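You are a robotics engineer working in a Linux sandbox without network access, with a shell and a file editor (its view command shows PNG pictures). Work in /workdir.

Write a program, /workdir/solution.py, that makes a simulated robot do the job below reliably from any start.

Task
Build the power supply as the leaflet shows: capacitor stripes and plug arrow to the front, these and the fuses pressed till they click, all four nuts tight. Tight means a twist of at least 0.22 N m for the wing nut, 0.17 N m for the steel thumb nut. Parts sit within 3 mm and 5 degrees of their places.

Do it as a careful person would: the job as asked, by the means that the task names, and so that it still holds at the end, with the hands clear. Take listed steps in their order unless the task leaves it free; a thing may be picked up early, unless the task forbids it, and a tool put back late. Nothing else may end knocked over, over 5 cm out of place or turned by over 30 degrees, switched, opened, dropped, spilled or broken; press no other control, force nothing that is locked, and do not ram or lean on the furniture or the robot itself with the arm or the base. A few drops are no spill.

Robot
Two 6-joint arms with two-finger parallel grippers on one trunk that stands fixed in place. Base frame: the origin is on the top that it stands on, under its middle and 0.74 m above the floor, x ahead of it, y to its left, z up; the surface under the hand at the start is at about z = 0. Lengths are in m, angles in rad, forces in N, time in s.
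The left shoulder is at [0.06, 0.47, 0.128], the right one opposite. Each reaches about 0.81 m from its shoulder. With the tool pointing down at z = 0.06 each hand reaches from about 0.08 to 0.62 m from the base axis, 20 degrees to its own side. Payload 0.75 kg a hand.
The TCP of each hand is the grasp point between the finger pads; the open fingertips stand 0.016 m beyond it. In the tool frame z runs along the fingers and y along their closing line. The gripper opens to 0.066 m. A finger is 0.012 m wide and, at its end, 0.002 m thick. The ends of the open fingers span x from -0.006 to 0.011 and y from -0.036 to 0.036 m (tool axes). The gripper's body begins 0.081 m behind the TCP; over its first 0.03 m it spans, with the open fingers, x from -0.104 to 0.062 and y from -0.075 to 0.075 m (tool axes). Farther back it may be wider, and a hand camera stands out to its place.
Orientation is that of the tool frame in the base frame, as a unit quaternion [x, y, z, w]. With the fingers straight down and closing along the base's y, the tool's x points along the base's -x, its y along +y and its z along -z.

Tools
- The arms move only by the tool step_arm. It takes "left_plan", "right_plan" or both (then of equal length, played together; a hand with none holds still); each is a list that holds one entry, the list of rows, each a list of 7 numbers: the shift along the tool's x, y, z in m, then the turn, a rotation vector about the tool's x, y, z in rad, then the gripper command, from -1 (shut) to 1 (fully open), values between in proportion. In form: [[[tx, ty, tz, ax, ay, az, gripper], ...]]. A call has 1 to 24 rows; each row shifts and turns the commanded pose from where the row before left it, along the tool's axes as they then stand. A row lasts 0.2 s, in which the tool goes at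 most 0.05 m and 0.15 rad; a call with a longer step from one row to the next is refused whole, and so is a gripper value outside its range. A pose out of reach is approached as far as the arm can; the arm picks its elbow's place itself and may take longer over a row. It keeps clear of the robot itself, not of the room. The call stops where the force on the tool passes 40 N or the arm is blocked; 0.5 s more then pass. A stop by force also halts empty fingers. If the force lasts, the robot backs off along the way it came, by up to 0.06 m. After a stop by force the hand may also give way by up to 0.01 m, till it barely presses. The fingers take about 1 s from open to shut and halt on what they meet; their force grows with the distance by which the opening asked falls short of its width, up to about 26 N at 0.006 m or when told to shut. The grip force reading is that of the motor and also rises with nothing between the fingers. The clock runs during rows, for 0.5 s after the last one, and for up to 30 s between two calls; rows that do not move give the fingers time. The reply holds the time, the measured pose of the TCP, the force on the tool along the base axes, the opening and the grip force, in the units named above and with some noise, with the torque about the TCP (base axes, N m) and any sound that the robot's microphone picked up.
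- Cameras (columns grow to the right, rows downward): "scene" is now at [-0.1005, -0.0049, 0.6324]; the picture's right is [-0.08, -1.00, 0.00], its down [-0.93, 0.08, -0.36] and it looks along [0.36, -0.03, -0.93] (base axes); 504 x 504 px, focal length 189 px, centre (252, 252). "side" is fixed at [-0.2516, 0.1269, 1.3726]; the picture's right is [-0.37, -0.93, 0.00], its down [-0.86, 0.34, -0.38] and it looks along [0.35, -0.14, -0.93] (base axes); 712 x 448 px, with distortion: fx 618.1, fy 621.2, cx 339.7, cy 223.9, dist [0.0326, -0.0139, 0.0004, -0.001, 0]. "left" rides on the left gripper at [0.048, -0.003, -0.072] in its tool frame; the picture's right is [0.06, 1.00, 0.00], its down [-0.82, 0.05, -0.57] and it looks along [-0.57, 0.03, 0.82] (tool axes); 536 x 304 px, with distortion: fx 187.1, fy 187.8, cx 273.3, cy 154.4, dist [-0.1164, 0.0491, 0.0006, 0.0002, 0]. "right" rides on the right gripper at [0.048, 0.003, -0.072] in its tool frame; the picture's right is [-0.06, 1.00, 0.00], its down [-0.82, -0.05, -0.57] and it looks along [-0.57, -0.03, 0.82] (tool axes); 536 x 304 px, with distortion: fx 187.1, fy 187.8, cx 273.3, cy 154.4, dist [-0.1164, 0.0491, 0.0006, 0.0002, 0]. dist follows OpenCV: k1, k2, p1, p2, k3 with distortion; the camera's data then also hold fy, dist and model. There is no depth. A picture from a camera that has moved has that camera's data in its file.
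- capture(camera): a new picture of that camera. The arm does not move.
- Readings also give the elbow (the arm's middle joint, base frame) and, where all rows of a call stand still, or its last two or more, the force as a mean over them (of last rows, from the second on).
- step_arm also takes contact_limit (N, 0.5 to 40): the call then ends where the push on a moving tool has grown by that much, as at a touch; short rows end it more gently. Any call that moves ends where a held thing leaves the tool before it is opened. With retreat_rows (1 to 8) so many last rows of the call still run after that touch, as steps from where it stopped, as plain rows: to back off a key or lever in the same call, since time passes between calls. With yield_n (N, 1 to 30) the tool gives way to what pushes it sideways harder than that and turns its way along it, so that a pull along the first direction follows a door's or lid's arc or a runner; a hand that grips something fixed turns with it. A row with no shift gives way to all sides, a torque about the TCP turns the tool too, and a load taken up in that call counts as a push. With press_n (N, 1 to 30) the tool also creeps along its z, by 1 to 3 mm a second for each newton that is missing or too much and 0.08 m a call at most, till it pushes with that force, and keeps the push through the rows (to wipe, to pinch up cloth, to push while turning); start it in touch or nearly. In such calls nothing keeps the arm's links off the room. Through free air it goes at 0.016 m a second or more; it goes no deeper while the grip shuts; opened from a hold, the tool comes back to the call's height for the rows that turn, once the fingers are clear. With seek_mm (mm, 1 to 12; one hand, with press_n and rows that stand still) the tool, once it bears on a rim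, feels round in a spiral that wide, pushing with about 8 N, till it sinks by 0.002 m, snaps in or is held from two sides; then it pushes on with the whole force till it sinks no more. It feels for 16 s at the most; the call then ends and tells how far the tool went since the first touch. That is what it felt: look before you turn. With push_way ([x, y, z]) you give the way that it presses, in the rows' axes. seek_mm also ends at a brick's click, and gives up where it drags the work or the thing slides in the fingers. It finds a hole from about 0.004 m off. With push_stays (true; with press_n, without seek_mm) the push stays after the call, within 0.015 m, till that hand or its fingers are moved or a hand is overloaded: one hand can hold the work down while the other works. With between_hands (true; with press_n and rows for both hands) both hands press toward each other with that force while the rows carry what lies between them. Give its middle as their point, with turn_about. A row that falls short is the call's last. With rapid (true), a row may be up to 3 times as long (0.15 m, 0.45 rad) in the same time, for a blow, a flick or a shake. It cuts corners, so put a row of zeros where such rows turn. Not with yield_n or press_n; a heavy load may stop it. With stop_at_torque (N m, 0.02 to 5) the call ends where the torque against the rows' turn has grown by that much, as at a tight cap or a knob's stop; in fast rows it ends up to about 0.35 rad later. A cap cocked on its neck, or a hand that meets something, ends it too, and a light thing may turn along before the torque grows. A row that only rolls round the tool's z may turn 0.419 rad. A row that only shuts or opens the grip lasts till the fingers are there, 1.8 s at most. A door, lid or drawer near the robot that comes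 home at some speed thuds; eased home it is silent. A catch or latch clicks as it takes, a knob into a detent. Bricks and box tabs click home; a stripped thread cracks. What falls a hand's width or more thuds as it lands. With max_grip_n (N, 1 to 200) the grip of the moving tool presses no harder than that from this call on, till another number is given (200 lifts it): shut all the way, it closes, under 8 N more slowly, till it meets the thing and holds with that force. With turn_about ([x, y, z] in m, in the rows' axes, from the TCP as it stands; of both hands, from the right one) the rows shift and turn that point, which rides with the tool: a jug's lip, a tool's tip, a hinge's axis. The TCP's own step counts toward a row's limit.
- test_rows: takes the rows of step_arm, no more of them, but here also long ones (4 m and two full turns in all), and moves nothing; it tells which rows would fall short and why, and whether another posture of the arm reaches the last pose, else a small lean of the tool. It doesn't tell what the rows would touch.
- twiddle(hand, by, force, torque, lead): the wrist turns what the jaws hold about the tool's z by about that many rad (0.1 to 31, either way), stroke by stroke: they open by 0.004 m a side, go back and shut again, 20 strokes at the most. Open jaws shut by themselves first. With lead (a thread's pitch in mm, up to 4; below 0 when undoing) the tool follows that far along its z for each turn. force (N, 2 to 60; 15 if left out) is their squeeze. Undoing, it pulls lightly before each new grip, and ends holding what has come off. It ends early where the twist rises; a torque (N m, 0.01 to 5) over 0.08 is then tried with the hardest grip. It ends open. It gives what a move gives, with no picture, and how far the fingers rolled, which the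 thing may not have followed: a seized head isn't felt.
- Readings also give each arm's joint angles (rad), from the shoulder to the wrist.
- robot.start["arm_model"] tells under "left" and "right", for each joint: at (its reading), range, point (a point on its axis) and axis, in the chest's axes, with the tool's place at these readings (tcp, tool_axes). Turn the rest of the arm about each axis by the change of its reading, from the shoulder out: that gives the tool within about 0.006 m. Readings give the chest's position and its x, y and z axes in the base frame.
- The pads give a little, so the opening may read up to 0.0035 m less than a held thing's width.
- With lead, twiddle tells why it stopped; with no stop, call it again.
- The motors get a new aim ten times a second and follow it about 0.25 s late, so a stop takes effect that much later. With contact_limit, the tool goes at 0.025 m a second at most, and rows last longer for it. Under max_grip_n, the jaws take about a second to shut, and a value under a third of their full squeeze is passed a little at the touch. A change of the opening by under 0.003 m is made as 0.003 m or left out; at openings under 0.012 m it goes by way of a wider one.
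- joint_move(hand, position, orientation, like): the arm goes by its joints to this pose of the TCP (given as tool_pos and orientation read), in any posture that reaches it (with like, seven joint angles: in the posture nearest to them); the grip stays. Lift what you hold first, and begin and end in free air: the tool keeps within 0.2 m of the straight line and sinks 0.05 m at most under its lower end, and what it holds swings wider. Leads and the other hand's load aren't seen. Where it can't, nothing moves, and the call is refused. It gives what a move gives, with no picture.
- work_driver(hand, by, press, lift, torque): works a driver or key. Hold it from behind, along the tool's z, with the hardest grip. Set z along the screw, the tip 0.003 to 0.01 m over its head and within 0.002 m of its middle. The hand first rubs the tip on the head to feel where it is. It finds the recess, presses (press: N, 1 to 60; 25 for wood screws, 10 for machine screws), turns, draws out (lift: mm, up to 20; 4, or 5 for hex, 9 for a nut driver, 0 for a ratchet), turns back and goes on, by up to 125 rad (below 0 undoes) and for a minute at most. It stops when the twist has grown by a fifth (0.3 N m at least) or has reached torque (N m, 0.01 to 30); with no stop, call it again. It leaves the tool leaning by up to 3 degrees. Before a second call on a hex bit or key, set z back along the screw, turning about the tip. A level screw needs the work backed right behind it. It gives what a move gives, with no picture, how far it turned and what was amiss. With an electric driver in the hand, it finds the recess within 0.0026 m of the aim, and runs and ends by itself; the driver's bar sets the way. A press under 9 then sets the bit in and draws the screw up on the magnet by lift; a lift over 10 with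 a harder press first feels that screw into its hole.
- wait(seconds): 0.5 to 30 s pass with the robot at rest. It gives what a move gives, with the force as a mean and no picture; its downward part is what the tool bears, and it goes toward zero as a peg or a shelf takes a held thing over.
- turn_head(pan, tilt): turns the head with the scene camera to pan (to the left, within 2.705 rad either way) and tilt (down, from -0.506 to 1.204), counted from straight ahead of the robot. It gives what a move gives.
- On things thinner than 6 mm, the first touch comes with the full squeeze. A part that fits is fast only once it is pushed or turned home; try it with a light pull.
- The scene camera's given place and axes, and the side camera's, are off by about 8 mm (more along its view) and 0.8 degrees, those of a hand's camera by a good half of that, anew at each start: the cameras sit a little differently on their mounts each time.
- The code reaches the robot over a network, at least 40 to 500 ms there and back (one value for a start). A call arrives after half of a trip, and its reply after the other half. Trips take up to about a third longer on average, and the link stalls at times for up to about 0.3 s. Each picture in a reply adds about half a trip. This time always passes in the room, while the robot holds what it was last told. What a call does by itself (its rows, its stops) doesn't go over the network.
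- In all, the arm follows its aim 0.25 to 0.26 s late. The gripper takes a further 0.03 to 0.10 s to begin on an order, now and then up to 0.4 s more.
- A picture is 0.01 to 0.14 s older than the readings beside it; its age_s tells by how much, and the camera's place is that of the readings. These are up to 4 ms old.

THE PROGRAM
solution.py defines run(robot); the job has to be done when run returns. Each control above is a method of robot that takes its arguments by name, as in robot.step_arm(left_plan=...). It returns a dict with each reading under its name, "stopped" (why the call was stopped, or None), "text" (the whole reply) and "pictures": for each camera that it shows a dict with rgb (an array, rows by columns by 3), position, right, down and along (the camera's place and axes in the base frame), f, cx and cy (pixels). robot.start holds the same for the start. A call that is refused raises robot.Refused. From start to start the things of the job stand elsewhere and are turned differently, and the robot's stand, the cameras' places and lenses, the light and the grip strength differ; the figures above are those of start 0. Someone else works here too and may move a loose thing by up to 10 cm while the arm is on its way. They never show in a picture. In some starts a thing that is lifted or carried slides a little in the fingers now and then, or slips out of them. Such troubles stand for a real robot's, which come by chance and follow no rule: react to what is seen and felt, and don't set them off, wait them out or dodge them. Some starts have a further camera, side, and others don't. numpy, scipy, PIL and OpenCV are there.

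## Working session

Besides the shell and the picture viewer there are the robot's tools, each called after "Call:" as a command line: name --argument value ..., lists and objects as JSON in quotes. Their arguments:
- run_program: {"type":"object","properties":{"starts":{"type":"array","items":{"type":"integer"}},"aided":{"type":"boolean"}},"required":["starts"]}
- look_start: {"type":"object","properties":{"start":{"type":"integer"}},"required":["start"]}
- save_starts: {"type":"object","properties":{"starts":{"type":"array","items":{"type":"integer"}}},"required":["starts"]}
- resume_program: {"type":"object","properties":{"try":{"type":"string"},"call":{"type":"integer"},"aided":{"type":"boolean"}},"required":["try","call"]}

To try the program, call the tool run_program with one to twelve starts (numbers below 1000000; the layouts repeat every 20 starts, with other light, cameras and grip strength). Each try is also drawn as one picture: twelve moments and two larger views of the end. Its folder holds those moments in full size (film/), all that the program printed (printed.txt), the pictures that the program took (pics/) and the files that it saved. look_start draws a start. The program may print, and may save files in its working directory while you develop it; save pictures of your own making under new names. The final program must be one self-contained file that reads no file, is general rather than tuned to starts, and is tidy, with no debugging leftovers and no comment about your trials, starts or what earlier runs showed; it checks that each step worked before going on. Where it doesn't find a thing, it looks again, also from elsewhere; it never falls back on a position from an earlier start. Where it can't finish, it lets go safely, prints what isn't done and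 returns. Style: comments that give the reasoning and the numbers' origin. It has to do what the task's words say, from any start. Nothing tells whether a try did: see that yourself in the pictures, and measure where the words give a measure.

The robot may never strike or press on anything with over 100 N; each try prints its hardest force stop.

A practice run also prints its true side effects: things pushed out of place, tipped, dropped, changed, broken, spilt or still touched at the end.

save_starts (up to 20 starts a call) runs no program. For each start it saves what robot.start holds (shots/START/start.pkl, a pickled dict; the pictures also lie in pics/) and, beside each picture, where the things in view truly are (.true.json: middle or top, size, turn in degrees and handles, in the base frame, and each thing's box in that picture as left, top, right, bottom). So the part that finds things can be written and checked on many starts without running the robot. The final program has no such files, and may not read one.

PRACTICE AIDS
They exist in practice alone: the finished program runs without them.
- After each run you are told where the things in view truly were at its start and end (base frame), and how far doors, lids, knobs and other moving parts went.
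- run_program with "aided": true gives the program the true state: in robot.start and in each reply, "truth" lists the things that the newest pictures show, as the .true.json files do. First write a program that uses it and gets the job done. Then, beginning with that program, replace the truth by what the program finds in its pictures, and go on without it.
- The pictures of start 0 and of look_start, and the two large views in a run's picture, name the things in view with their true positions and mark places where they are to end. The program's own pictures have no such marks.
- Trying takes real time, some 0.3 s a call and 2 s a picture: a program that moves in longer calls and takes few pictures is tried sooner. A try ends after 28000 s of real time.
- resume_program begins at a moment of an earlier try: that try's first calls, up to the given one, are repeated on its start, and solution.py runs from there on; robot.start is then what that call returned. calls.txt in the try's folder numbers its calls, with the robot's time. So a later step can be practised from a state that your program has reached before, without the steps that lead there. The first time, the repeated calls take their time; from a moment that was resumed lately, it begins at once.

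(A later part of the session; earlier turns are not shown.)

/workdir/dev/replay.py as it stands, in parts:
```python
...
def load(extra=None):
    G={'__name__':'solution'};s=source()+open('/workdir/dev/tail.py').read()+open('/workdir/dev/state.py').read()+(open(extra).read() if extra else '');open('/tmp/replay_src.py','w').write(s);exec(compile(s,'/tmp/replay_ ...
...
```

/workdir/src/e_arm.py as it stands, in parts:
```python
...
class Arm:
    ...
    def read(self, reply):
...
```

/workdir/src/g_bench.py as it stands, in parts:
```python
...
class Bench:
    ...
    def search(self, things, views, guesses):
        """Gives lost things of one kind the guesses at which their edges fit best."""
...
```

```bash
cd /workdir && cat > dev/starts.py <<'EOF'
"""starts.py RUNPREFIX..: how the nuts took their threads"""
import glob,re,sys,numpy as np
R={'wing nut':[],'thumb nut':[]}
for f in sorted(sum((glob.glob(f'runs/{r}_*/said.txt') for r in sys.argv[1:]),[])):
    k=None;last=None;n=0;tk=None
    for l in open(f):
        m=re.search(r'===== (.*)',l)
        if m:k=m.group(1);n=0
        m=re.search(r'lifted \S+ \[([^\]]*)\]',l)
        if m:tk=[float(x) for x in m.group(1).split()]
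        m=re.search(r'lower (\d+) \[([^\]]*)\]',l)
        if m:last=[float(x) for x in m.group(2).split()];att=int(m.group(1))
        m=re.search(r'first stroke (\w+) \[([^\]]*)\] (\S+)',l)
        if m:
            o=[float(x) for x in m.group(2).split()];R[k].append((last[2],o[2],f[5:-9],n,att,m.group(1),tk[2]));n+=1
for k in R:
    a=np.array([r[:2] for r in R[k]]);print(k,len(a),'rest',np.percentile(a[:,0],[0,5,25,50,75,95,100]).round(2),'after',np.percentile(a[:,1],[0,5,25,50,75,95,100]).round(2),'drop',np.percentile(a[:,0]-a[:,1],[0,5,25,50,75,95,100]).round(2))
    for r in R[k]:
        if r[1]>5.7 or r[3] or r[4] or r[5]!='True' or r[1]<3:print('  ',r)
EOF
python3 dev/starts.py 015 019 020
```

```text
Traceback (most recent call last):
  File "/workdir/dev/starts.py", line 15, in <module>
    o=[float(x) for x in m.group(2).split()];R[k].append((last[2],o[2],f[5:-9],n,att,m.group(1),tk[2]));n+=1
                                                                                                ~~^^^
TypeError: 'NoneType' object is not subscriptable
```

View /workdir/runs/020_start62/film.png

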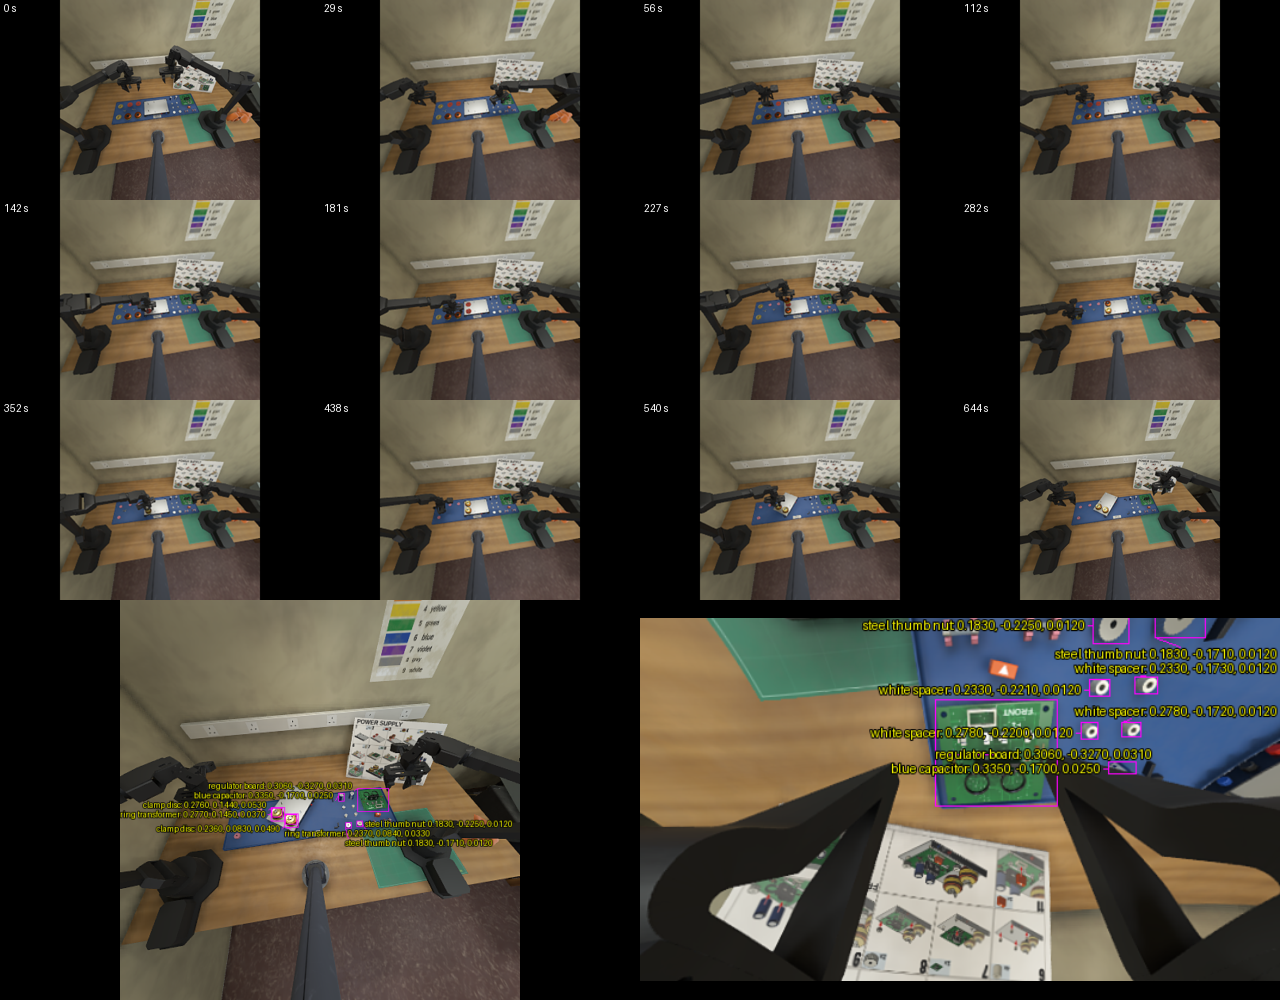

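```bash
cd /workdir && sed -i 's/,tk\[2\]))/,tk and tk[2]))/' dev/starts.py && python3 dev/starts.py 015 019 020; python3 dev/starts.py 020 | head -0; grep -h "taken\|lifted" runs/020_start5[2-4]/said.txt | grep " 12\.[0-9] " | cut -c1-120
```

```text
wing nut 76 rest [3.99 5.38 6.18 6.32 6.5  7.11 7.59] after [1.16 4.7  5.36 5.58 5.76 6.38 6.98] drop [0.46 0.51 0.64 0.75 0.89 1.02 2.83]
   (6.46, 5.79, '015_start10', 0, 0, 'True', None)
   (6.78, 5.81, '015_start11', 0, 0, 'True', None)
   (6.29, 5.82, '015_start12', 0, 0, 'True', None)
   (6.81, 6.09, '015_start13', 0, 0, 'True', None)
   (6.86, 6.2, '015_start15', 0, 0, 'True', None)
   (6.29, 5.71, '015_start17', 0, 0, 'True', None)
   (6.42, 5.91, '015_start8', 0, 0, 'True', None)
   (6.23, 5.74, '015_start9', 0, 0, 'True', None)
   (6.37, 5.71, '019_start42', 0, 0, 'True', 16.98)
   (3.99, 1.16, '019_start46', 0, 0, 'False', 18.8)
   (6.32, 5.76, '019_start48', 0, 0, 'True', 18.9)
   (6.63, 5.76, '020_start54', 0, 0, 'True', 18.61)
   (6.72, 6.13, '020_start54', 0, 0, 'True', 18.43)
   (7.05, 6.44, '020_start55', 0, 0, 'True', 18.26)
   (6.96, 6.31, '020_start55', 1, 0, 'True', 18.26)
   (6.84, 6.09, '020_start55', 2, 0, 'True', 18.26)
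   (6.43, 5.77, '020_start56', 0, 0, 'True', 19.64)
   (6.58, 5.84, '020_start58', 0, 0, 'True', 17.84)
   (6.34, 5.78, '020_start60', 0, 0, 'True', 17.65)
   (6.42, 5.76, '020_start60', 0, 0, 'True', 18.9)
   (7.42, 6.83, '020_start62', 0, 0, 'True', 18.14)
   (7.59, 6.98, '020_start62', 1, 0, 'True', 18.14)
   (7.29, 6.36, '020_start62', 2, 0, 'True', 18.14)
   (7.38, 6.75, '020_start62', 3, 0, 'True', 18.14)
thumb nut 66 rest [4.24 4.31 4.58 4.72 4.86 6.66 6.92] after [3.37 3.57 3.85 4.12 4.25 4.45 4.95] drop [0.27 0.37 0.52 0.62 0.79 2.57 2.74]
[181 323s]   taken 12.2 [ 0.85  0.   18.31] [ 0.6   0.01 18.3 ]
[183 326s]   lifted 12.2 [ 0.59  0.01 18.28] [-0.04  0.05  0.53]
[255 464s]   taken 12.2 [ 1.61  0.   17.76] [ 1.51  0.04 17.76]
[257 467s]   lifted 12.2 [ 1.39  0.09 17.6 ] [-0.2   0.22 -0.68]
[190 316s]   taken 12.4 [ 0.7   0.   20.01] [ 0.59 -0.03 20.  ]
[192 319s]   lifted 12.4 [ 0.59 -0.01 19.95] [0.04 0.03 0.31]
[272 462s]   taken 12.4 [ 0.87  0.   18.09] [ 1.1  -0.05 18.09]
[274 464s]   lifted 12.4 [ 1.08 -0.   18.03] [ 0.1  -0.06  0.22]
[181 292s]   taken 12.2 [ 0.97  0.   18.55] [ 1.04 -0.   18.55]
[183 295s]   lifted 12.2 [ 1.08  0.07 18.61] [ 0.13  0.21 -0.35]
[265 434s]   taken 12.2 [ 0.81  0.   18.52] [ 0.85 -0.04 18.51]
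[267 437s]   lifted 12.2 [ 0.78 -0.   18.43] [-0.06 -0.01 -0.19]Exception ignored on flushing sys.stdout:
BrokenPipeError: [Errno 32] Broken pipe
```

```bash
cd /workdir && grep -n "over True\|left \|lower" runs/020_start62/said.txt | sed -n 1,45p | cut -c1-130; cat dev/tail.py dev/state.py
```

```text
14:[62 132s]   over True [-0.09  0.17 44.57]
15:[63 134s]   lower 0 [-0.21  0.44 38.89] [ 0. -1.  2.] 
16:[64 135s]   lower 0 [ 0.21  0.3  34.4 ] [-0.  0.  1.] 
17:[65 137s]   lower 0 [ 0.91 -0.69 30.65] [-0.  0.  3.] 
18:[66 138s]   lower 0 [ 0.92 -0.52 26.94] [ 0. -1.  2.] 
19:[67 140s]   lower 0 [ 0.72 -0.02 20.33] [ 1. -0.  2.] 
20:[68 141s]   lower 0 [ 0.77 -0.49 13.19] [ 1. -0.  2.] 
21:[69 142s]   lower 0 [0.27 0.33 5.18] [0. 0. 2.] 
22:[71 144s]   left None 0.38 0.24 [-0.02 -0.01  0.  ]
34:[85 163s]   over True [ 0.78  0.41 45.13]
35:[86 165s]   lower 0 [ 0.34  0.69 40.62] [-0. -0.  2.] 
36:[87 166s]   lower 0 [-0.27  1.23 35.12] [ 0. -1.  3.] 
37:[88 168s]   lower 0 [ 0.66 -0.43 30.38] [-1.  1.  3.] 
38:[89 169s]   lower 0 [-0.24  0.98 25.31] [ 1. -2.  1.] 
39:[90 171s]   lower 0 [ 0.24 -0.16 17.59] [ 1. -1.  1.] 
40:[91 172s]   lower 0 [ 0.5  -0.75 10.81] [-0. -0.  2.] 
41:[92 173s]   lower 0 [ 0.26 -0.45  6.9 ] [-1.  0.  3.] 
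42:[94 176s]   left None 0.39 0.22 [ 0.02  0.   -0.  ]
54:[108 195s]   over True [ 0.53 -1.59 41.97]
55:[109 197s]   lower 0 [-0.58 -1.02 38.59] [ 2. -3. -2.] 
56:[110 198s]   lower 0 [ 0.56 -0.29 34.09] [-0. -1. -2.] 
57:[111 200s]   lower 0 [ 0.66 -0.8  29.8 ] [-0. -0. -2.] 
58:[112 201s]   lower 0 [ 0.76 -0.64 26.91] [ 0. -1. -1.] 
59:[113 203s]   lower 0 [ 0.66 -0.13 23.61] [ 0. -1. -2.] 
60:[114 204s]   lower 0 [ 0.04  0.86 15.2 ] [ 0. -1. -2.] 
61:[115 205s]   lower 0 [-0.12  0.95  7.32] [ 0.  0. -2.] 
62:[116 207s]   lower 0 [0.18 1.08 0.11] [-0.  3.  2.] 
63:[118 209s]   left True 0.46 0.28 [-0.16  0.98  0.17]
75:[132 230s]   over True [ 2.26  2.02 43.01]
76:[133 232s]   lower 0 [-0.23  0.45 37.85] [-0.  2. -2.] 
77:[134 233s]   lower 0 [ 0.01 -0.51 34.34] [ 1. -1. -1.] 
78:[135 235s]   lower 0 [ 0.6  -1.3  30.73] [-0. -1. -1.] 
79:[136 236s]   lower 0 [ 0.32 -0.72 27.6 ] [ 0. -0. -1.] 
80:[137 237s]   lower 0 [ 0.08 -0.44 24.79] [-0. -1. -1.] 
81:[138 239s]   lower 0 [ 0.44 -1.34 17.25] [-0.  1. -1.] 
82:[139 240s]   lower 0 [ 0.15 -0.54  9.61] [ 0. -1. -2.] 
83:[140 242s]   lower 0 [-0.51  0.62  2.61] [ 0. -1. -1.] 
84:[141 243s]   lower 0 [-0.51  0.62  0.14] [-1.  0.  8.] 
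85:[143 245s]   left True 0.44 0.27 [-0.77  0.74  0.08]
97:[157 267s]   over True [ 0.41  1.43 13.62]
98:[158 268s]   lower 0 [0.9  0.45 9.08] [-0. -0.  2.] 
99:[159 270s]   lower 0 [ 0.71 -0.32  6.75] [-0. -1.  2.] 
100:[161 272s]   left None 0.36 0.31 [ 0.05 -0.06  0.  ]
112:[175 294s]   over True [ 0.54  0.11 13.06]
113:[176 295s]   lower 0 [-1.03 -0.63 10.2 ] [ 1. -2. -0.] 

# ======== development only ========
import pickle, traceback, time
np.set_printoptions(precision=2, suppress=True, linewidth=170)
LOG = []
HOOKS = {}
SAID = []
def TRACE(what, *a):
    if what in HOOKS: HOOKS[what](*a)
    elif what == 'say': SAID.append(' '.join(map(str, [f'[{len(LOG)} {NOW[0]:.0f}s]', *[round(float(x), 2) if isinstance(x, (float, np.floating)) else x for x in a]])))
NOW = [0]
class Logged:
    def __init__(s, robot): s.r = robot; s.start = robot.start; s.Refused = robot.Refused
    def __getstate__(s): return {}
    def __getattr__(s, name):
        if name.startswith('__') or name == 'r': raise AttributeError(name)
        def call(**k):
            o = getattr(s.r, name)(**k)
            e = dict(o); e['pictures'] = {c: {a: b for a, b in p.items() if a != 'rgb'} for c, p in o.get('pictures', {}).items()}
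            LOG.append((name, k, e)); NOW[0] = o.get('time_s', NOW[0])
            odd = [l for l in o['text'].split('\n') if not l.startswith(('time_s', 'left_', 'right_', 'left joints allow', 'right joints allow', 'chest', 'head', 'stops so far'))]
            if odd and name != 'capture': TRACE('say', '   >>', ' | '.join(odd)[:400])
            return o
        return call
_run = run
def run(robot):
    r = Logged(robot)
    try: globals().get('experiment', _run)(r)
    except Exception: SAID.append(traceback.format_exc()); print(SAID[-1][-300:])
    finally:
        if type(robot).__name__ != 'Fake':
            pickle.dump((robot.start, LOG), open('log.pkl', 'wb')); open('said.txt', 'w').write('\n'.join(SAID) + '\n')
    print('end', len(LOG), NOW[0], round(time.process_time()))
def snapshot(b):
    import copy
    arms = [{k: v for k, v in a.__dict__.items() if k not in ('robot', 'reply', 'view')} for a in b.arms]
    things = [{**t.__dict__, 'kind': t.kind.name, 'holder': t.holder and t.holder.hand} for t in b.world.things]
    return copy.deepcopy(dict(arms=arms, things=things, cov=b.world.cov, tray=b.tray, parking=[b.parking[a] for a in b.arms]))
def restore(b, d):
    kinds = {k.name: k for k in LOOSE_KINDS + [CHASSIS]}; hands = {a.hand: a for a in b.arms}
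    for a, e in zip(b.arms, d['arms']): a.__dict__.update(e); a.read(b.robot.start)
    b.world.things = []
    for e in d['things']:
        t = Thing(None, None); t.__dict__.update({**e, 'kind': kinds[e['kind']], 'holder': hands.get(e['holder'])}); b.world.things.append(t)
    b.chassis = b.world.things[0]; b.world.cov = d['cov']; b.tray = d['tray']; b.parking = dict(zip(b.arms, d['parking']))
```

```bash
cd /workdir && cat > dev/pulls.py <<'EOF'
"""pulls.py RUNPREFIX..: force readings and rise at lifts"""
import glob,re,sys,pickle,collections,numpy as np
F=collections.defaultdict(list)
for d in sorted(sum((glob.glob(f'runs/{r}_*') for r in sys.argv[1:]),[])):
    s,L=pickle.load(open(d+'/log.pkl','rb'));S=open(d+'/said.txt').read().split('\n');k=None
    def get(n):
        name,kw,o=L[n-1];h='left' if 'left_plan' in kw else 'right';j=n-2
        while L[j][0]!='step_arm':j-=1
        return o[h+'_contact_force'][2],1000*(o[h+'_tool_pos'][2]-L[j][2][h+'_tool_pos'][2])
    for i,l in enumerate(S):
        m=re.search(r'===== (.*)',l)
        if m:k=m.group(1)
        m=re.match(r'\[(\d+) ',l)
        if not m:continue
        n=int(m.group(1))
        if ' lifted ' in l:F[k].append(get(n-1))
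        if ' height ' in l and re.search(r' lower | first stroke',S[i-1]):print(d[5:],n,k,'%.1f N %.1f mm'%get(n-1),S[i-1].split(']',1)[1][:70])
for k in F:print(k,len(F[k]),np.percentile(F[k],[0,5,50,95,100],axis=0).T.round(1).tolist())
EOF
python3 dev/pulls.py 015 019 020
```

```text
015_start10 67 pad -3.1 N 17.7 mm    lower 0 [ 0.7  -0.31  7.18] [ 0. -1.  1.] 
015_start10 90 pad -2.7 N 20.0 mm    lower 0 [ 0.45 -0.01  5.57] [ 1. -3.  9.] 
015_start10 116 transformer -3.1 N 35.4 mm    lower 0 [ 0.18 -0.02  0.06] [0. 1. 5.] 
015_start10 140 transformer -3.0 N 34.4 mm    lower 0 [ 0.55 -0.02  0.12] [-0.  0.  7.] 
015_start10 158 clamp disc -2.2 N 18.4 mm    lower 0 [0.3  0.87 6.62] [ 1. -1.  1.] 
015_start10 176 clamp disc -2.9 N 17.4 mm    lower 0 [ 0.17 -0.18  7.09] [ 1. -1.  1.] 
015_start10 364 spacer -2.3 N 26.2 mm    lower 0 [ 0.28 -0.08 -1.16] [-0.  1.  3.] 
015_start10 387 spacer -2.8 N 27.0 mm    lower 0 [-0.09  0.3  -0.86] [ 0. -1.  3.] 
015_start10 408 spacer -2.9 N 5.4 mm    lower 0 [ 0.02  0.49 18.24] [1. 2. 2.] STALL
015_start10 412 spacer -2.0 N 2.0 mm    lower 1 [ 1.39  0.46 21.24] [ 4.  7. -0.] STALL
015_start10 416 spacer -1.4 N 6.5 mm    lower 2 [ 0.01 -0.96 18.88] [2. 4. 1.] STALL
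015_start10 423 spacer -2.1 N 6.1 mm    lower 3 [ 0.65  0.02 10.93] [1. 2. 0.] STALL
015_start10 428 spacer -3.5 N 5.3 mm    lower 4 [-0.35  0.34 10.78] [2. 3. 1.] STALL
015_start10 431 spacer -2.5 N 5.5 mm    lower 5 [-0.34  0.06 14.66] [ 3.  5. -1.] STALL
015_start10 434 spacer -2.5 N 3.0 mm    lower 6 [ 1.    0.92 19.86] [4. 6. 0.] STALL
015_start10 443 spacer -1.7 N 28.9 mm    lower 7 [-0.18 -0.52  0.15] [-0.  1.  1.] 
015_start10 465 spacer -2.5 N 28.5 mm    lower 0 [ 0.08 -0.04 -0.3 ] [0. 2. 2.] 
015_start10 487 board -3.6 N 34.5 mm    lower 0 [0.1  0.25 0.02] [-1. -2.  4.] STALL
015_start10 652 fuse -3.2 N 5.0 mm    lower 0 [ 0.16 -1.1   4.  ] [-0. -2.  5.] 
015_start10 694 fuse -2.6 N 5.5 mm    lower 0 [-0.09 -0.95  3.47] [-0. -1.  4.] 
015_start11 69 pad -2.5 N 19.5 mm    lower 0 [0.06 0.03 6.25] [-0.  1. 10.] 
015_start11 91 pad -2.7 N 19.2 mm    lower 0 [-0.13  0.22  6.77] [-2.  3. 13.] 
015_start11 115 transformer -2.9 N 37.7 mm    lower 0 [ 0.04 -0.62  0.45] [ 0. -0.  0.] 
015_start11 140 transformer -2.8 N 38.8 mm    lower 0 [-0.23  0.74  0.55] [-1.  3.  5.] 
015_start11 158 clamp disc -2.1 N 18.4 mm    lower 0 [0.26 0.51 5.94] [ 0. -0.  1.] 
015_start11 176 clamp disc -1.9 N 20.4 mm    lower 0 [ 0.32 -0.39  6.2 ] [ 0. -1.  6.] 
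015_start11 382 spacer -2.8 N 5.0 mm    lower 0 [ 0.75  1.2  25.85] [1. 2. 2.] STALL
015_start11 390 spacer -2.7 N 29.3 mm    lower 1 [ 0.23  0.41 -0.49] [-0.  1.  8.] 
015_start11 413 spacer -3.1 N 29.0 mm    lower 0 [ 0.83  0.5  -0.68] [-1. -1.  7.] 
015_start11 431 spacer -1.3 N 5.7 mm    lower 0 [ 0.23  1.32 20.79] [2. 2. 2.] STALL
015_start11 436 spacer -2.6 N 6.9 mm    lower 1 [ 0.97  1.36 19.29] [-2. -2.  2.] STALL
015_start11 444 spacer -2.6 N 29.3 mm    lower 2 [ 0.46 -0.09  0.01] [0. 0. 1.] 
015_start11 463 spacer -2.4 N 5.3 mm    lower 0 [ 0.79  1.44 19.68] [ 0. -2.  9.] STALL
015_start11 473 spacer -3.4 N 29.1 mm    lower 1 [-0.08  0.34 -0.44] [-0. -0.  4.] 
015_start11 494 board -2.3 N 34.6 mm    lower 0 [-0.01  0.22  0.33] [0. 0. 1.] 
015_start11 648 fuse -1.6 N 4.6 mm    lower 0 [ 0.95 -0.91  2.76] [-0.  1.  1.] 
015_start11 651 fuse -1.0 N 4.2 mm    lower 1 [ 1.13 -0.28  2.36] [-0. -0.  1.] 
015_start11 676 fuse -2.8 N 4.4 mm    lower 0 [ 0.07 -0.63  3.84] [-1. -2.  3.] 
015_start11 711 capacitor -2.3 N 6.1 mm    lower 0 [-0.05  0.87  3.64] [1. 1. 2.] STALL
015_start12 62 pad -3.1 N 3.7 mm    lower 0 [ 0.18 -1.42 40.15] [-0.  0. 12.] STALL
015_start12 72 pad -1.9 N 19.0 mm    lower 1 [ 0.48 -0.19  3.4 ] [ 1. -1.  3.] 
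015_start12 97 pad -2.2 N 16.9 mm    lower 0 [-0.43 -0.62  6.03] [ 1. -0.  2.] 
015_start12 123 transformer -3.1 N 34.4 mm    lower 0 [ 0.25 -0.23  0.39] [-0.  2.  3.] 
015_start12 150 transformer -2.9 N 35.6 mm    lower 0 [ 0.8  -1.03  0.35] [-0. -0. -1.] 
015_start12 169 clamp disc -2.7 N 18.4 mm    lower 0 [ 0.41 -0.06  3.36] [-1.  1.  5.] 
015_start12 187 clamp disc -2.8 N 18.5 mm    lower 0 [-0.7   0.74  7.14] [-1.  1.  0.] 
015_start12 364 spacer -3.0 N 28.0 mm    lower 0 [ 0.71  0.3  -0.51] [-0.  0. 10.] 
015_start12 381 spacer -2.4 N 4.1 mm    lower 0 [ 0.7   1.84 27.15] [2. 2. 1.] STALL
015_start12 391 spacer -2.2 N 28.0 mm    lower 1 [ 0.48  0.48 -0.77] [1. 0. 6.] 
015_start12 408 spacer -2.9 N 5.1 mm    lower 0 [-0.53  0.26 24.79] [1. 1. 1.] STALL
015_start12 419 spacer -3.0 N 29.3 mm    lower 1 [-0.17  0.01 -1.04] [1. 0. 4.] 
015_start12 443 spacer -2.9 N 28.3 mm    lower 0 [0.09 0.56 0.09] [0. 0. 1.] 
015_start12 463 board -2.3 N 36.2 mm    lower 0 [-0.71 -0.94  0.83] [ 0.  0. -0.] 
015_start12 685 fuse -2.7 N 6.7 mm    lower 0 [-0.02  0.69  5.88] [-1.  0.  8.] STALL
015_start12 689 fuse -3.6 N 5.2 mm    lower 1 [-0.28 -1.79  7.16] [-1. -3.  6.] STALL
015_start12 694 fuse -2.5 N 5.8 mm    lower 2 [-0.26  0.24  5.68] [-1. -1.  9.] STALL
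015_start12 698 fuse -3.8 N 5.6 mm    lower 3 [ 0.12 -0.33  6.58] [0. 0. 7.] STALL
015_start12 702 fuse -2.6 N 6.4 mm    lower 4 [-0.02 -0.43  7.16] [-0.  0.  6.] STALL
015_start12 707 fuse -2.5 N 6.2 mm    lower 5 [ 0.28 -0.29  5.93] [-1. -2.  6.] STALL
015_start12 711 fuse -2.0 N 4.9 mm    lower 6 [-0.01  1.04  7.27] [-0. -1.  5.] STALL
015_start12 716 fuse -2.8 N 6.3 mm    lower 7 [ 0.15 -0.15  6.97] [-1. -2.  7.] STALL
015_start12 721 fuse -3.2 N 6.3 mm    lower 8 [0.02 1.25 6.84] [-0.  0.  7.] STALL
015_start12 726 fuse -3.2 N 5.8 mm    lower 9 [0.24 0.35 7.23] [1. 0. 7.] STALL
015_start12 731 fuse -2.2 N 7.1 mm    lower 10 [-0.   -0.39  7.08] [-1. -0.  7.] STALL
015_start12 736 fuse -2.9 N 6.1 mm    lower 11 [0.31 0.65 7.21] [0. 0. 5.] STALL
015_start12 741 fuse -3.0 N 6.9 mm    lower 12 [ 0.03 -1.11  7.36] [-0. -1.  4.] STALL
015_start12 746 fuse -1.7 N 6.8 mm    lower 13 [0.19 0.06 6.73] [-0. -0.  4.] STALL
015_start12 786 fuse -3.3 N 5.2 mm    lower 0 [0.39 1.09 3.77] [-0. -0. 11.] STALL
015_start12 789 fuse -3.0 N 5.2 mm    lower 1 [0.09 1.48 9.11] [0. 2. 2.] STALL
015_start13 70 pad -3.0 N 19.4 mm    lower 0 [ 0.74 -0.28  4.96] [ 1. -2.  2.] 
015_start13 96 pad -3.6 N 20.9 mm    lower 0 [-0.4   0.87  2.29] [-3.  3.  3.] 
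015_start13 125 transformer -3.1 N 35.6 mm    lower 0 [1.03 0.48 0.28] [ 1. -1.  1.] 
015_start13 144 transformer -5.7 N 4.5 mm    lower 0 [ 0.36 -0.55 32.4 ] [ 0. -2. -1.] STALL
015_start13 152 transformer -3.3 N 34.6 mm    lower 1 [-1.02  0.44  0.75] [-0. -1. -2.] 
015_start13 171 clamp disc -2.1 N 19.9 mm    lower 0 [-0.98 -0.35  4.04] [-1. -1.  3.] 
015_start13 189 clamp disc -2.8 N 18.2 mm    lower 0 [-0.03  0.14  7.09] [1. 0. 2.] 
015_start13 381 spacer -2.4 N 28.8 mm    lower 0 [ 0.47 -0.11 -1.13] [-0.  1.  5.] 
015_start13 403 spacer -3.3 N 28.1 mm    lower 0 [ 0.16  0.58 -1.03] [-0. -1.  4.] 
015_start13 424 spacer -3.1 N 28.0 mm    lower 0 [ 0.55 -0.07 -0.76] [0. 2. 5.] 
015_start13 446 spacer -3.0 N 28.9 mm    lower 0 [-0.11  0.41  0.15] [0. 0. 1.] 
015_start13 465 board -2.3 N 36.5 mm    lower 0 [-0.9  -0.67  0.48] [-0.  0.  1.] 
015_start13 605 fuse -3.1 N 4.9 mm    lower 0 [ 0.02 -0.62  3.61] [-1. -0.  4.] 
015_start14 69 pad -3.5 N 18.6 mm    lower 0 [ 1.06 -0.21  4.04] [-0. -0.  2.] 
015_start14 95 pad -2.7 N 17.8 mm    lower 0 [0.19 0.12 5.08] [ 0. -1.  3.] 
015_start14 113 transformer -6.6 N 3.7 mm    lower 0 [-0.04 -1.48 40.02] [ 0. -0. -1.] STALL
015_start14 127 transformer -3.2 N 36.1 mm    lower 1 [0.2  0.06 0.24] [-0.  0.  2.] 
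015_start14 146 transformer -6.1 N 1.2 mm    lower 0 [ 0.6   0.44 33.77] [-0. -1. -1.] STALL
015_start14 154 transformer -2.5 N 32.9 mm    lower 1 [-0.44  0.82  0.09] [-0. -0. -1.] 
015_start14 173 clamp disc -2.6 N 18.9 mm    lower 0 [0.32 0.29 4.19] [-0.  1.  1.] 
015_start14 191 clamp disc -2.8 N 17.6 mm    lower 0 [-0.51  1.05  6.82] [ 1. -1.  1.] 
015_start14 379 spacer -2.5 N 26.6 mm    lower 0 [ 0.46  0.37 -1.44] [-0.  1.  5.] 
015_start14 401 spacer -3.7 N 26.4 mm    lower 0 [ 0.01  0.84 -0.79] [-2. -3. 11.] 
015_start14 422 spacer -2.5 N 28.0 mm    lower 0 [ 0.01 -0.56 -0.66] [-1. -0.  3.] 
015_start14 445 spacer -3.4 N 28.7 mm    lower 0 [ 0.73 -0.17 -0.53] [-0. -0.  4.] 
015_start14 466 board -3.1 N 36.5 mm    lower 0 [-0.88 -0.85  0.9 ] [-0.  1.  0.] 
015_start14 611 fuse -1.8 N 6.5 mm    lower 0 [0.36 1.18 3.73] [-1. -2.  6.] STALL
015_start14 615 fuse -2.2 N 7.0 mm    lower 1 [ 0.12 -0.72  3.8 ] [-0. -0.  5.] 
015_start15 69 pad -2.2 N 18.8 mm    lower 0 [-0.01 -0.28  3.99] [-0. -0.  2.] 
015_start15 92 pad -2.7 N 18.2 mm    lower 0 [-0.08 -0.11  6.55] [ 1. -1.  2.] 
015_start15 119 transformer -1.9 N 36.7 mm    lower 0 [ 0.39 -1.61  0.29] [1. 0. 1.] STALL
015_start15 145 transformer -3.1 N 35.3 mm    lower 0 [ 0.6  -0.94  0.21] [-0. -0. -1.] 
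015_start15 164 clamp disc -2.5 N 18.7 mm    lower 0 [-0.68  0.56  3.39] [-1. -0.  3.] 
015_start15 182 clamp disc -2.6 N 17.1 mm    lower 0 [-0.13 -0.29  7.29] [ 0. -1.  1.] 
015_start15 376 spacer -3.0 N 28.3 mm    lower 0 [ 0.4  -0.78 -0.6 ] [0. 1. 5.] 
015_start15 400 spacer -2.4 N 29.2 mm    lower 0 [ 0.23  0.51 -0.23] [1. 0. 3.] 
015_start15 420 spacer -2.7 N 5.9 mm    lower 0 [ 0.36  0.12 12.01] [1. 2. 2.] STALL
015_start15 427 spacer -2.6 N 6.5 mm    lower 1 [ 0.25 -0.13  8.23] [0. 1. 0.] STALL
015_start15 433 spacer -2.6 N 30.0 mm    lower 2 [ 0.19 -0.53 -1.09] [-3. -5.  1.] 
015_start15 456 spacer -3.1 N 27.9 mm    lower 0 [ 0.19 -0.11 -0.43] [ 0. -0.  4.] 
015_start15 476 board -2.7 N 37.0 mm    lower 0 [-0.08 -0.08  0.13] [-1.  0.  4.] 
015_start15 617 fuse -2.5 N 5.6 mm    lower 0 [0.01 0.07 5.11] [-1. -1.  7.] STALL
015_start15 645 fuse -3.1 N 5.9 mm    lower 0 [-0.01  0.48  5.59] [-0. -1.  7.] STALL
015_start16 62 pad -2.0 N 5.4 mm    lower 0 [ 2.15  0.73 40.16] [ 0.  1. 13.] STALL
015_start16 70 pad -2.1 N 14.9 mm    lower 1 [-0.33  0.54  4.21] [-1.  0.  1.] 
015_start16 93 pad -3.5 N 19.8 mm    lower 0 [0.03 0.08 6.06] [-2.  2.  7.] 
015_start16 120 transformer -2.3 N 36.4 mm    lower 0 [ 1.18 -0.33  0.01] [ 1. -1.  3.] 
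015_start16 146 transformer -2.5 N 36.5 mm    lower 0 [-0.15 -0.6   0.02] [-0. -1.  1.] 
015_start16 164 clamp disc -3.3 N 17.2 mm    lower 0 [-0.25  0.66  6.22] [ 0. -1.  1.] 
015_start16 182 clamp disc -2.8 N 17.5 mm    lower 0 [0.6 0.3 6.3] [ 0. -1.  2.] 
015_start16 359 spacer -2.7 N 27.4 mm    lower 0 [-0.23 -0.39 -0.44] [ 0. -0.  6.] 
015_start16 381 spacer -1.4 N 27.2 mm    lower 0 [ 0.66  0.74 -1.15] [-0. -0.  6.] 
015_start16 403 spacer -1.6 N 29.5 mm    lower 0 [ 0.04 -0.1  -0.45] [0. 0. 2.] 
015_start16 425 spacer -3.1 N 26.0 mm    lower 0 [-0.26  0.19  0.6 ] [0. 0. 1.] 
015_start16 444 board -2.9 N 33.8 mm    lower 0 [-0.14 -0.13 -0.23] [0. 0. 4.] 
015_start17 67 pad -2.2 N 20.1 mm    lower 0 [0.09 0.98 3.52] [ 0. -1.  0.] 
015_start17 90 pad -3.1 N 19.2 mm    lower 0 [-0.09 -0.13  4.5 ] [ 0. -1.  2.] 
015_start17 116 transformer -3.5 N 35.8 mm    lower 0 [ 0.03 -1.18  0.1 ] [1. 0. 3.] 
015_start17 142 transformer -3.6 N 35.3 mm    lower 0 [ 0.22 -0.04  0.38] [-0.  2.  2.] 
015_start17 160 clamp disc -2.5 N 17.8 mm    lower 0 [0.5  0.14 6.68] [ 1. -1.  1.] 
015_start17 178 clamp disc -2.2 N 19.0 mm    lower 0 [0.24 0.09 4.71] [-1. -1.  1.] 
015_start17 352 spacer -2.9 N 26.4 mm    lower 0 [ 0.48 -1.07 -0.21] [1. 2. 1.] 
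015_start17 377 spacer -2.8 N 29.2 mm    lower 0 [ 0.35  0.38 -0.54] [ 0. -1.  6.] 
015_start17 399 spacer -2.2 N 29.9 mm    lower 0 [ 0.09 -0.67 -0.79] [ 1.  0. 11.] 
015_start17 419 spacer -2.7 N 27.2 mm    lower 0 [-0.19  0.02  0.77] [0. 1. 2.] 
015_start6 67 pad -3.6 N 19.2 mm    lower 0 [0.08 0.34 4.71] [ 0. -0.  1.] 
015_start6 91 pad -3.2 N 18.8 mm    lower 0 [-0.52  1.05  4.72] [-1.  2.  4.] 
015_start6 117 transformer -2.0 N 35.4 mm    lower 0 [ 0.22 -0.57  0.11] [-0.  0.  4.] 
015_start6 142 transformer -3.6 N 37.9 mm    lower 0 [0.01 0.2  0.05] [-1.  2.  2.] 
015_start6 160 clamp disc -3.0 N 18.6 mm    lower 0 [-0.16  0.42  5.72] [0. 0. 2.] 
015_start6 178 clamp disc -2.6 N 19.4 mm    lower 0 [ 0.29 -0.28  6.8 ] [1. 0. 4.] 
015_start6 360 spacer -2.8 N 29.5 mm    lower 0 [-0.08 -0.35 -0.54] [-2. -4.  8.] 
015_start6 382 spacer -2.5 N 28.6 mm    lower 0 [ 0.7   0.47 -0.93] [-0.  0.  6.] 
015_start6 405 spacer -2.9 N 28.4 mm    lower 0 [ 0.58 -0.37 -1.21] [0. 1. 2.] 
015_start6 427 spacer -2.7 N 29.5 mm    lower 0 [-0.1  -0.35 -0.69] [-0.  0.  3.] 
015_start6 447 board -2.4 N 35.3 mm    lower 0 [ 0.3  -0.28  0.45] [1. 1. 2.] 
015_start7 67 pad -2.9 N 19.5 mm    lower 0 [ 0.26 -0.45  3.7 ] [-1. -0.  4.] 
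015_start7 90 pad -3.1 N 18.3 mm    lower 0 [-0.06  0.06  5.07] [1. 1. 6.] 
015_start7 111 transformer -6.0 N 4.1 mm    lower 0 [ 0.64 -1.09 25.41] [ 1. -3. -2.] STALL
015_start7 118 transformer -3.1 N 37.1 mm    lower 1 [0.03 0.04 0.05] [ 1. -1. -1.] 
015_start7 142 transformer -1.8 N 36.3 mm    lower 0 [0.41 0.83 0.28] [-0.  1.  3.] 
015_start7 160 clamp disc -4.1 N 18.2 mm    lower 0 [ 0.25 -0.22  4.42] [ 0. -0.  4.] 
015_start7 178 clamp disc -3.8 N 19.3 mm    lower 0 [-0.3   0.1   6.07] [-0.  1.  4.] 
015_start7 339 spacer -1.9 N 26.6 mm    lower 0 [ 0.26  0.63 -0.6 ] [ 0.  1. 12.] 
015_start7 362 spacer -3.4 N 30.5 mm    lower 0 [-0.25 -0.2   0.26] [1. 0. 1.] 
015_start7 381 spacer -3.2 N 6.0 mm    lower 0 [ 0.31  0.81 12.77] [-1. -2.  1.] STALL
015_start7 387 spacer -3.2 N 5.8 mm    lower 1 [-0.08  0.47 12.37] [-1. -3.  1.] STALL
015_start7 392 spacer -2.6 N 6.2 mm    lower 2 [0.34 0.76 9.96] [2. 4. 1.] STALL
015_start7 397 spacer -0.8 N 7.2 mm    lower 3 [ 0.13  0.23 12.39] [-1. -3.  0.] STALL
015_start7 400 spacer -1.6 N 7.5 mm    lower 4 [ 0.67  0.35 19.27] [ 3.  6. -0.] STALL
015_start7 403 spacer -1.5 N 8.4 mm    lower 5 [ 0.6  -0.66 26.24] [ 5.  7. -0.] STALL
015_start7 406 spacer -2.1 N 7.5 mm    lower 6 [ 0.1   1.26 33.06] [ 4.  7. -0.] STALL
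015_start7 410 spacer -0.1 N 6.7 mm    lower 7 [ 0.52 -0.77 38.56] [1. 4. 1.] STALL
015_start7 413 spacer -2.3 N 9.5 mm    lower 8 [ 0.52  1.07 44.04] [4. 8. 0.] STALL
015_start7 418 spacer -1.2 N 6.6 mm    lower 9 [-0.48  0.23 49.12] [2. 4. 1.] STALL
015_start7 423 spacer -1.4 N 6.5 mm    lower 10 [-0.51 -1.86 50.44] [-0. -1.  0.] STALL
015_start7 430 spacer -2.4 N 8.3 mm    lower 11 [-0.64  0.97 44.86] [ 1. -0.  2.] STALL
015_start7 433 spacer -0.9 N 6.8 mm    lower 12 [-0.81 -1.02 51.69] [4. 8. 0.] STALL
015_start7 436 spacer -1.2 N 9.2 mm    lower 13 [ 1.72  0.06 58.6 ] [3. 8. 0.] STALL
015_start7 480 spacer -2.6 N 26.8 mm    lower 0 [ 0.72 -0.03 -0.13] [0. 0. 1.] 
015_start7 501 spacer -2.1 N 28.8 mm    lower 0 [ 0.38  0.6  -0.37] [1. 1. 2.] 
015_start7 521 board -2.9 N 37.8 mm    lower 0 [ 0.8  -0.45  0.23] [-0.  1.  5.] 
015_start7 666 fuse -3.3 N 3.8 mm    lower 0 [ 0.14 -1.46  3.78] [-2. -4.  7.] STALL
015_start7 669 fuse -2.5 N 4.8 mm    lower 1 [ 0.29 -0.75  3.57] [-1. -3.  5.] 
015_start7 673 fuse -1.4 N 6.1 mm    lower 2 [0.25 1.52 2.76] [-0. -0. 13.] 
015_start7 769 plug -2.3 N 3.9 mm    lower 0 [ 0.38  1.56 10.55] [ 1. -0.  1.] STALL
015_start7 774 plug -0.9 N 5.7 mm    lower 1 [-0.26  0.14  5.91] [-1. -0.  6.] STALL
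015_start7 779 plug -2.2 N 6.3 mm    lower 2 [-0.3   0.14  5.95] [-1. -0.  5.] STALL
015_start8 67 pad -2.7 N 19.3 mm    lower 0 [ 0.41 -0.62  4.09] [0. 1. 7.] 
015_start8 91 pad -2.1 N 19.2 mm    lower 0 [-0.19  0.43  4.49] [-2.  2.  7.] 
015_start8 116 transformer -3.0 N 36.0 mm    lower 0 [ 0.03 -0.97  0.2 ] [-1. -0. 10.] STALL
015_start8 141 transformer -2.6 N 37.4 mm    lower 0 [-0.05  0.92  0.3 ] [-0.  0.  0.] 
015_start8 159 clamp disc -1.7 N 19.2 mm    lower 0 [0.28 0.11 5.47] [-1. -1.  3.] 
015_start8 176 clamp disc -3.4 N 19.6 mm    lower 0 [-0.2   0.68  6.4 ] [-0.  0.  1.] 
015_start8 356 spacer -3.2 N 29.1 mm    lower 0 [-0.26 -0.47 -1.11] [ 0. -1.  5.] 
015_start8 379 spacer -3.3 N 29.3 mm    lower 0 [ 0.13  0.2  -0.55] [0. 0. 3.] 
015_start8 401 spacer -3.1 N 27.5 mm    lower 0 [-0.36 -0.03 -0.79] [-2. -2.  5.] 
015_start8 422 spacer -3.1 N 29.0 mm    lower 0 [-0.1  -0.18 -0.43] [-1. -1.  4.] 
015_start8 442 board -2.2 N 35.9 mm    lower 0 [-0.32 -0.63 -0.18] [-2. -5.  5.] 
015_start9 67 pad -2.4 N 19.0 mm    lower 0 [0.27 1.08 3.47] [-0.  0.  8.] 
015_start9 89 pad -3.6 N 19.2 mm    lower 0 [ 0.62 -0.56  5.77] [-0. -1.  5.] 
015_start9 114 transformer -2.8 N 36.6 mm    lower 0 [ 0.61 -0.53 -0.04] [ 0. -0.  6.] 
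015_start9 139 transformer -2.0 N 34.7 mm    lower 0 [0.01 0.2  0.19] [0. 0. 4.] 
015_start9 157 clamp disc -2.4 N 19.0 mm    lower 0 [-0.29 -0.38  6.09] [1. 0. 3.] 
015_start9 175 clamp disc -2.5 N 18.2 mm    lower 0 [ 0.09 -0.03  6.55] [ 0. -0.  4.] 
015_start9 361 spacer -2.9 N 28.5 mm    lower 0 [ 0.   -0.8  -0.95] [-1. -1.  8.] 
015_start9 383 spacer -2.4 N 29.7 mm    lower 0 [ 0.44  0.46 -0.46] [-1. -1.  6.] 
015_start9 402 spacer -2.7 N 5.8 mm    lower 0 [ 0.29  0.17 18.53] [2. 3. 0.] STALL
015_start9 411 spacer -3.1 N 30.4 mm    lower 1 [ 0.19  0.09 -0.67] [0. 2. 3.] 
015_start9 432 spacer -2.3 N 25.8 mm    lower 0 [-0.45 -0.74  0.72] [ 0. -0.  1.] 
015_start9 451 board -4.0 N 3.5 mm    lower 0 [-0.08  0.81  2.85] [1. 2. 0.] STALL
015_start9 454 board -3.8 N 4.6 mm    lower 1 [-0.14  0.26  4.78] [1. 3. 1.] STALL
015_start9 458 board -4.2 N 5.2 mm    lower 2 [0.04 0.51 3.65] [0. 2. 0.] STALL
015_start9 463 board -3.2 N 38.1 mm    lower 3 [0.19 0.08 0.01] [-0. -0.  3.] 
015_start9 642 fuse -2.3 N 5.9 mm    lower 0 [ 0.44 -0.24  5.02] [-1. -2.  7.] STALL
015_start9 726 plug -2.4 N 5.8 mm    lower 0 [0.23 1.38 9.06] [1. 2. 1.] STALL
019_start40 591 fuse -1.8 N 5.5 mm    lower 0 [0.11 0.89 3.15] [-1. -2.  6.] STALL
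019_start40 595 fuse -1.9 N 5.6 mm    lower 1 [0.05 0.81 2.88] [0. 2. 6.] 
019_start41 626 fuse -2.8 N 5.1 mm    lower 0 [-0.1   0.88  4.13] [-2. -3. 11.] STALL
019_start41 631 fuse -3.4 N 5.5 mm    lower 1 [-0.07  0.72  4.01] [-1. -2.  8.] STALL
019_start41 635 fuse -2.9 N 5.4 mm    lower 2 [-0.15  1.13  4.17] [-0. -0. 10.] STALL
019_start41 639 fuse -2.2 N 4.0 mm    lower 3 [ 0.42 -0.76  4.72] [-1. -2.  6.] STALL
019_start42 606 fuse -2.7 N 4.9 mm    lower 0 [ 0.12 -0.72  3.88] [-0. -2.  7.] 
019_start42 653 fuse -3.2 N 5.7 mm    lower 0 [ 0.25 -0.76  3.88] [-1. -1.  4.] 
019_start42 722 plug -2.9 N 5.2 mm    lower 0 [-0.17 -0.03  6.52] [-0. -1.  6.] STALL
019_start42 727 plug -1.3 N 7.1 mm    lower 1 [-0.26  0.18  5.94] [ 0. -1.  9.] STALL
019_start43 720 plug -2.2 N 4.9 mm    lower 0 [0.08 0.29 6.56] [-0. -1.  4.] STALL
019_start44 62 pad -1.7 N 3.8 mm    lower 0 [ 0.18  1.84 40.78] [-2.  4. 13.] STALL
019_start44 588 fuse -2.6 N 6.5 mm    lower 0 [0.11 0.97 2.88] [0. 1. 3.] 
019_start44 615 fuse -2.8 N 6.4 mm    lower 0 [0.09 0.32 5.74] [-1. -3. 10.] STALL
019_start44 619 fuse -1.7 N 4.6 mm    lower 1 [-0.    1.09  5.78] [0. 3. 9.] STALL
019_start44 623 fuse -2.0 N 5.0 mm    lower 2 [ 0.01 -0.11  5.63] [-0. -0. 10.] STALL
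019_start44 627 fuse -3.3 N 5.4 mm    lower 3 [-0.09 -0.17  6.06] [-0. -2.  9.] STALL
019_start45 599 fuse -2.6 N 5.0 mm    lower 0 [-0.13  0.62  3.66] [-1. -2.  6.] STALL
019_start47 600 fuse -1.2 N 3.5 mm    lower 0 [-0.23 -1.13  3.72] [-4. -6.  8.] STALL
019_start48 585 fuse -2.7 N 4.9 mm    lower 0 [-0.87  0.76  3.31] [-0. -1.  7.] STALL
019_start48 589 fuse -1.3 N 5.0 mm    lower 1 [-0.79 -0.87  3.89] [0. 0. 5.] 
019_start48 593 fuse -2.8 N 5.5 mm    lower 2 [-0.48  0.85  3.2 ] [-1. -2.  8.] STALL
019_start48 689 plug -3.3 N 6.0 mm    lower 0 [-0.01  0.4   6.  ] [-1.  0.  6.] STALL
019_start49 611 fuse -2.4 N 6.4 mm    lower 0 [-0.38  0.93  3.73] [1. 1. 3.] 
019_start51 583 fuse -2.9 N 6.0 mm    lower 0 [-0.3   0.88  3.33] [-1.  0.  5.] 
019_start51 616 fuse -3.0 N 4.7 mm    lower 0 [0.13 0.71 4.01] [-1. -1.  7.] STALL
020_start52 368 spacer -3.1 N 3.9 mm    lower 0 [ 0.37  0.16 21.77] [-0. -2. 10.] STALL
020_start52 604 fuse -3.1 N 5.6 mm    lower 0 [-0.18  0.62  3.04] [-1. -2.  9.] STALL
020_start53 179 clamp disc -2.4 N 6.8 mm    lower 0 [ 1.24 -2.16 10.45] [ 4. -7.  5.] STALL
020_start53 667 fuse -3.6 N 4.6 mm    lower 0 [-0.18 -1.15  3.67] [-2. -4.  8.] 
020_start53 672 fuse -2.1 N 5.7 mm    lower 1 [-0.25  1.01  2.95] [-1.  1. 11.] STALL
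020_start55 199 wing nut -12.9 N 1.1 mm    first stroke True [ 0.02 -0.02  6.44] 0.06 12.5 [-1.  0.  6.]
020_start55 205 wing nut -14.9 N 1.9 mm    first stroke True [-0.17  0.57  6.31] 0.01 12.5 [-2.  0.  9.]
020_start55 605 fuse -3.5 N 5.8 mm    lower 0 [ 0.49 -1.01  3.61] [ 0. -1.  8.] STALL
020_start56 599 fuse -1.5 N 6.8 mm    lower 0 [-0.12  1.42  3.63] [-1. -2.  9.] STALL
020_start58 614 fuse -2.8 N 5.6 mm    lower 0 [ 0.01 -0.75  3.53] [-2. -2.  8.] STALL
020_start59 602 fuse -2.8 N 4.5 mm    lower 0 [ 0.51 -1.83  6.42] [-2. -7. 12.] STALL
020_start59 630 fuse -2.5 N 5.4 mm    lower 0 [0.37 0.98 3.73] [-1.  1.  7.] 
020_start59 634 fuse -2.9 N 5.9 mm    lower 1 [-0.01 -1.23  4.07] [-0. -2. 10.] STALL
020_start61 606 fuse -1.7 N 5.5 mm    lower 0 [-0.67  0.38  3.25] [-0.  0.  6.] 
020_start62 274 wing nut -8.9 N 1.5 mm    first stroke True [0.73 0.64 6.83] 0.09 12.6 [-1.  2.  0.]
020_start62 281 wing nut -2.6 N 7.7 mm    first stroke True [0.64 0.52 6.98] 0.09 12.6 [-2.  4. -1.]
020_start62 288 wing nut -12.2 N 3.1 mm    first stroke True [0.34 0.6  6.36] 0.03 12.6 [ 0.  1. 10.]
020_start62 295 wing nut -11.7 N 2.6 mm    first stroke True [0.2  0.31 6.75] 0.03 12.6 [-1. -0.  4.]
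020_start63 633 fuse -2.8 N 5.2 mm    lower 0 [-0.1   0.73  3.9 ] [-2. -1.  7.] STALL
pad 72 [[-4.1, -3.7, -2.9, -2.2, -1.7], [22.9, 23.5, 25.0, 26.4, 27.9]]
transformer 72 [[-7.7, -7.3, -6.4, -5.8, -5.5], [23.0, 23.4, 24.4, 25.6, 26.6]]
clamp disc 73 [[-4.6, -4.0, -3.3, -2.4, -1.7], [23.4, 23.7, 24.7, 25.8, 26.4]]
wing nut 71 [[-4.3, -3.8, -3.2, -2.5, -2.1], [23.2, 24.2, 25.2, 26.4, 26.7]]
spacer 137 [[-4.0, -3.8, -2.9, -2.2, -1.0], [23.0, 24.0, 25.2, 26.1, 27.8]]
board 34 [[-5.0, -4.8, -4.0, -3.1, -2.9], [23.4, 23.8, 24.5, 25.7, 25.8]]
thumb nut 66 [[-4.8, -4.0, -3.2, -2.4, -1.0], [23.1, 23.7, 25.0, 25.9, 26.3]]
fuse 68 [[-4.2, -3.9, -2.8, -2.1, -1.6], [23.3, 23.9, 25.0, 26.0, 26.3]]
capacitor 66 [[-4.1, -3.8, -3.0, -2.4, -2.1], [22.1, 23.8, 24.9, 26.0, 27.1]]
plug 33 [[-4.0, -3.9, -3.2, -2.4, -2.3], [23.7, 24.2, 25.2, 25.8, 26.0]]
```

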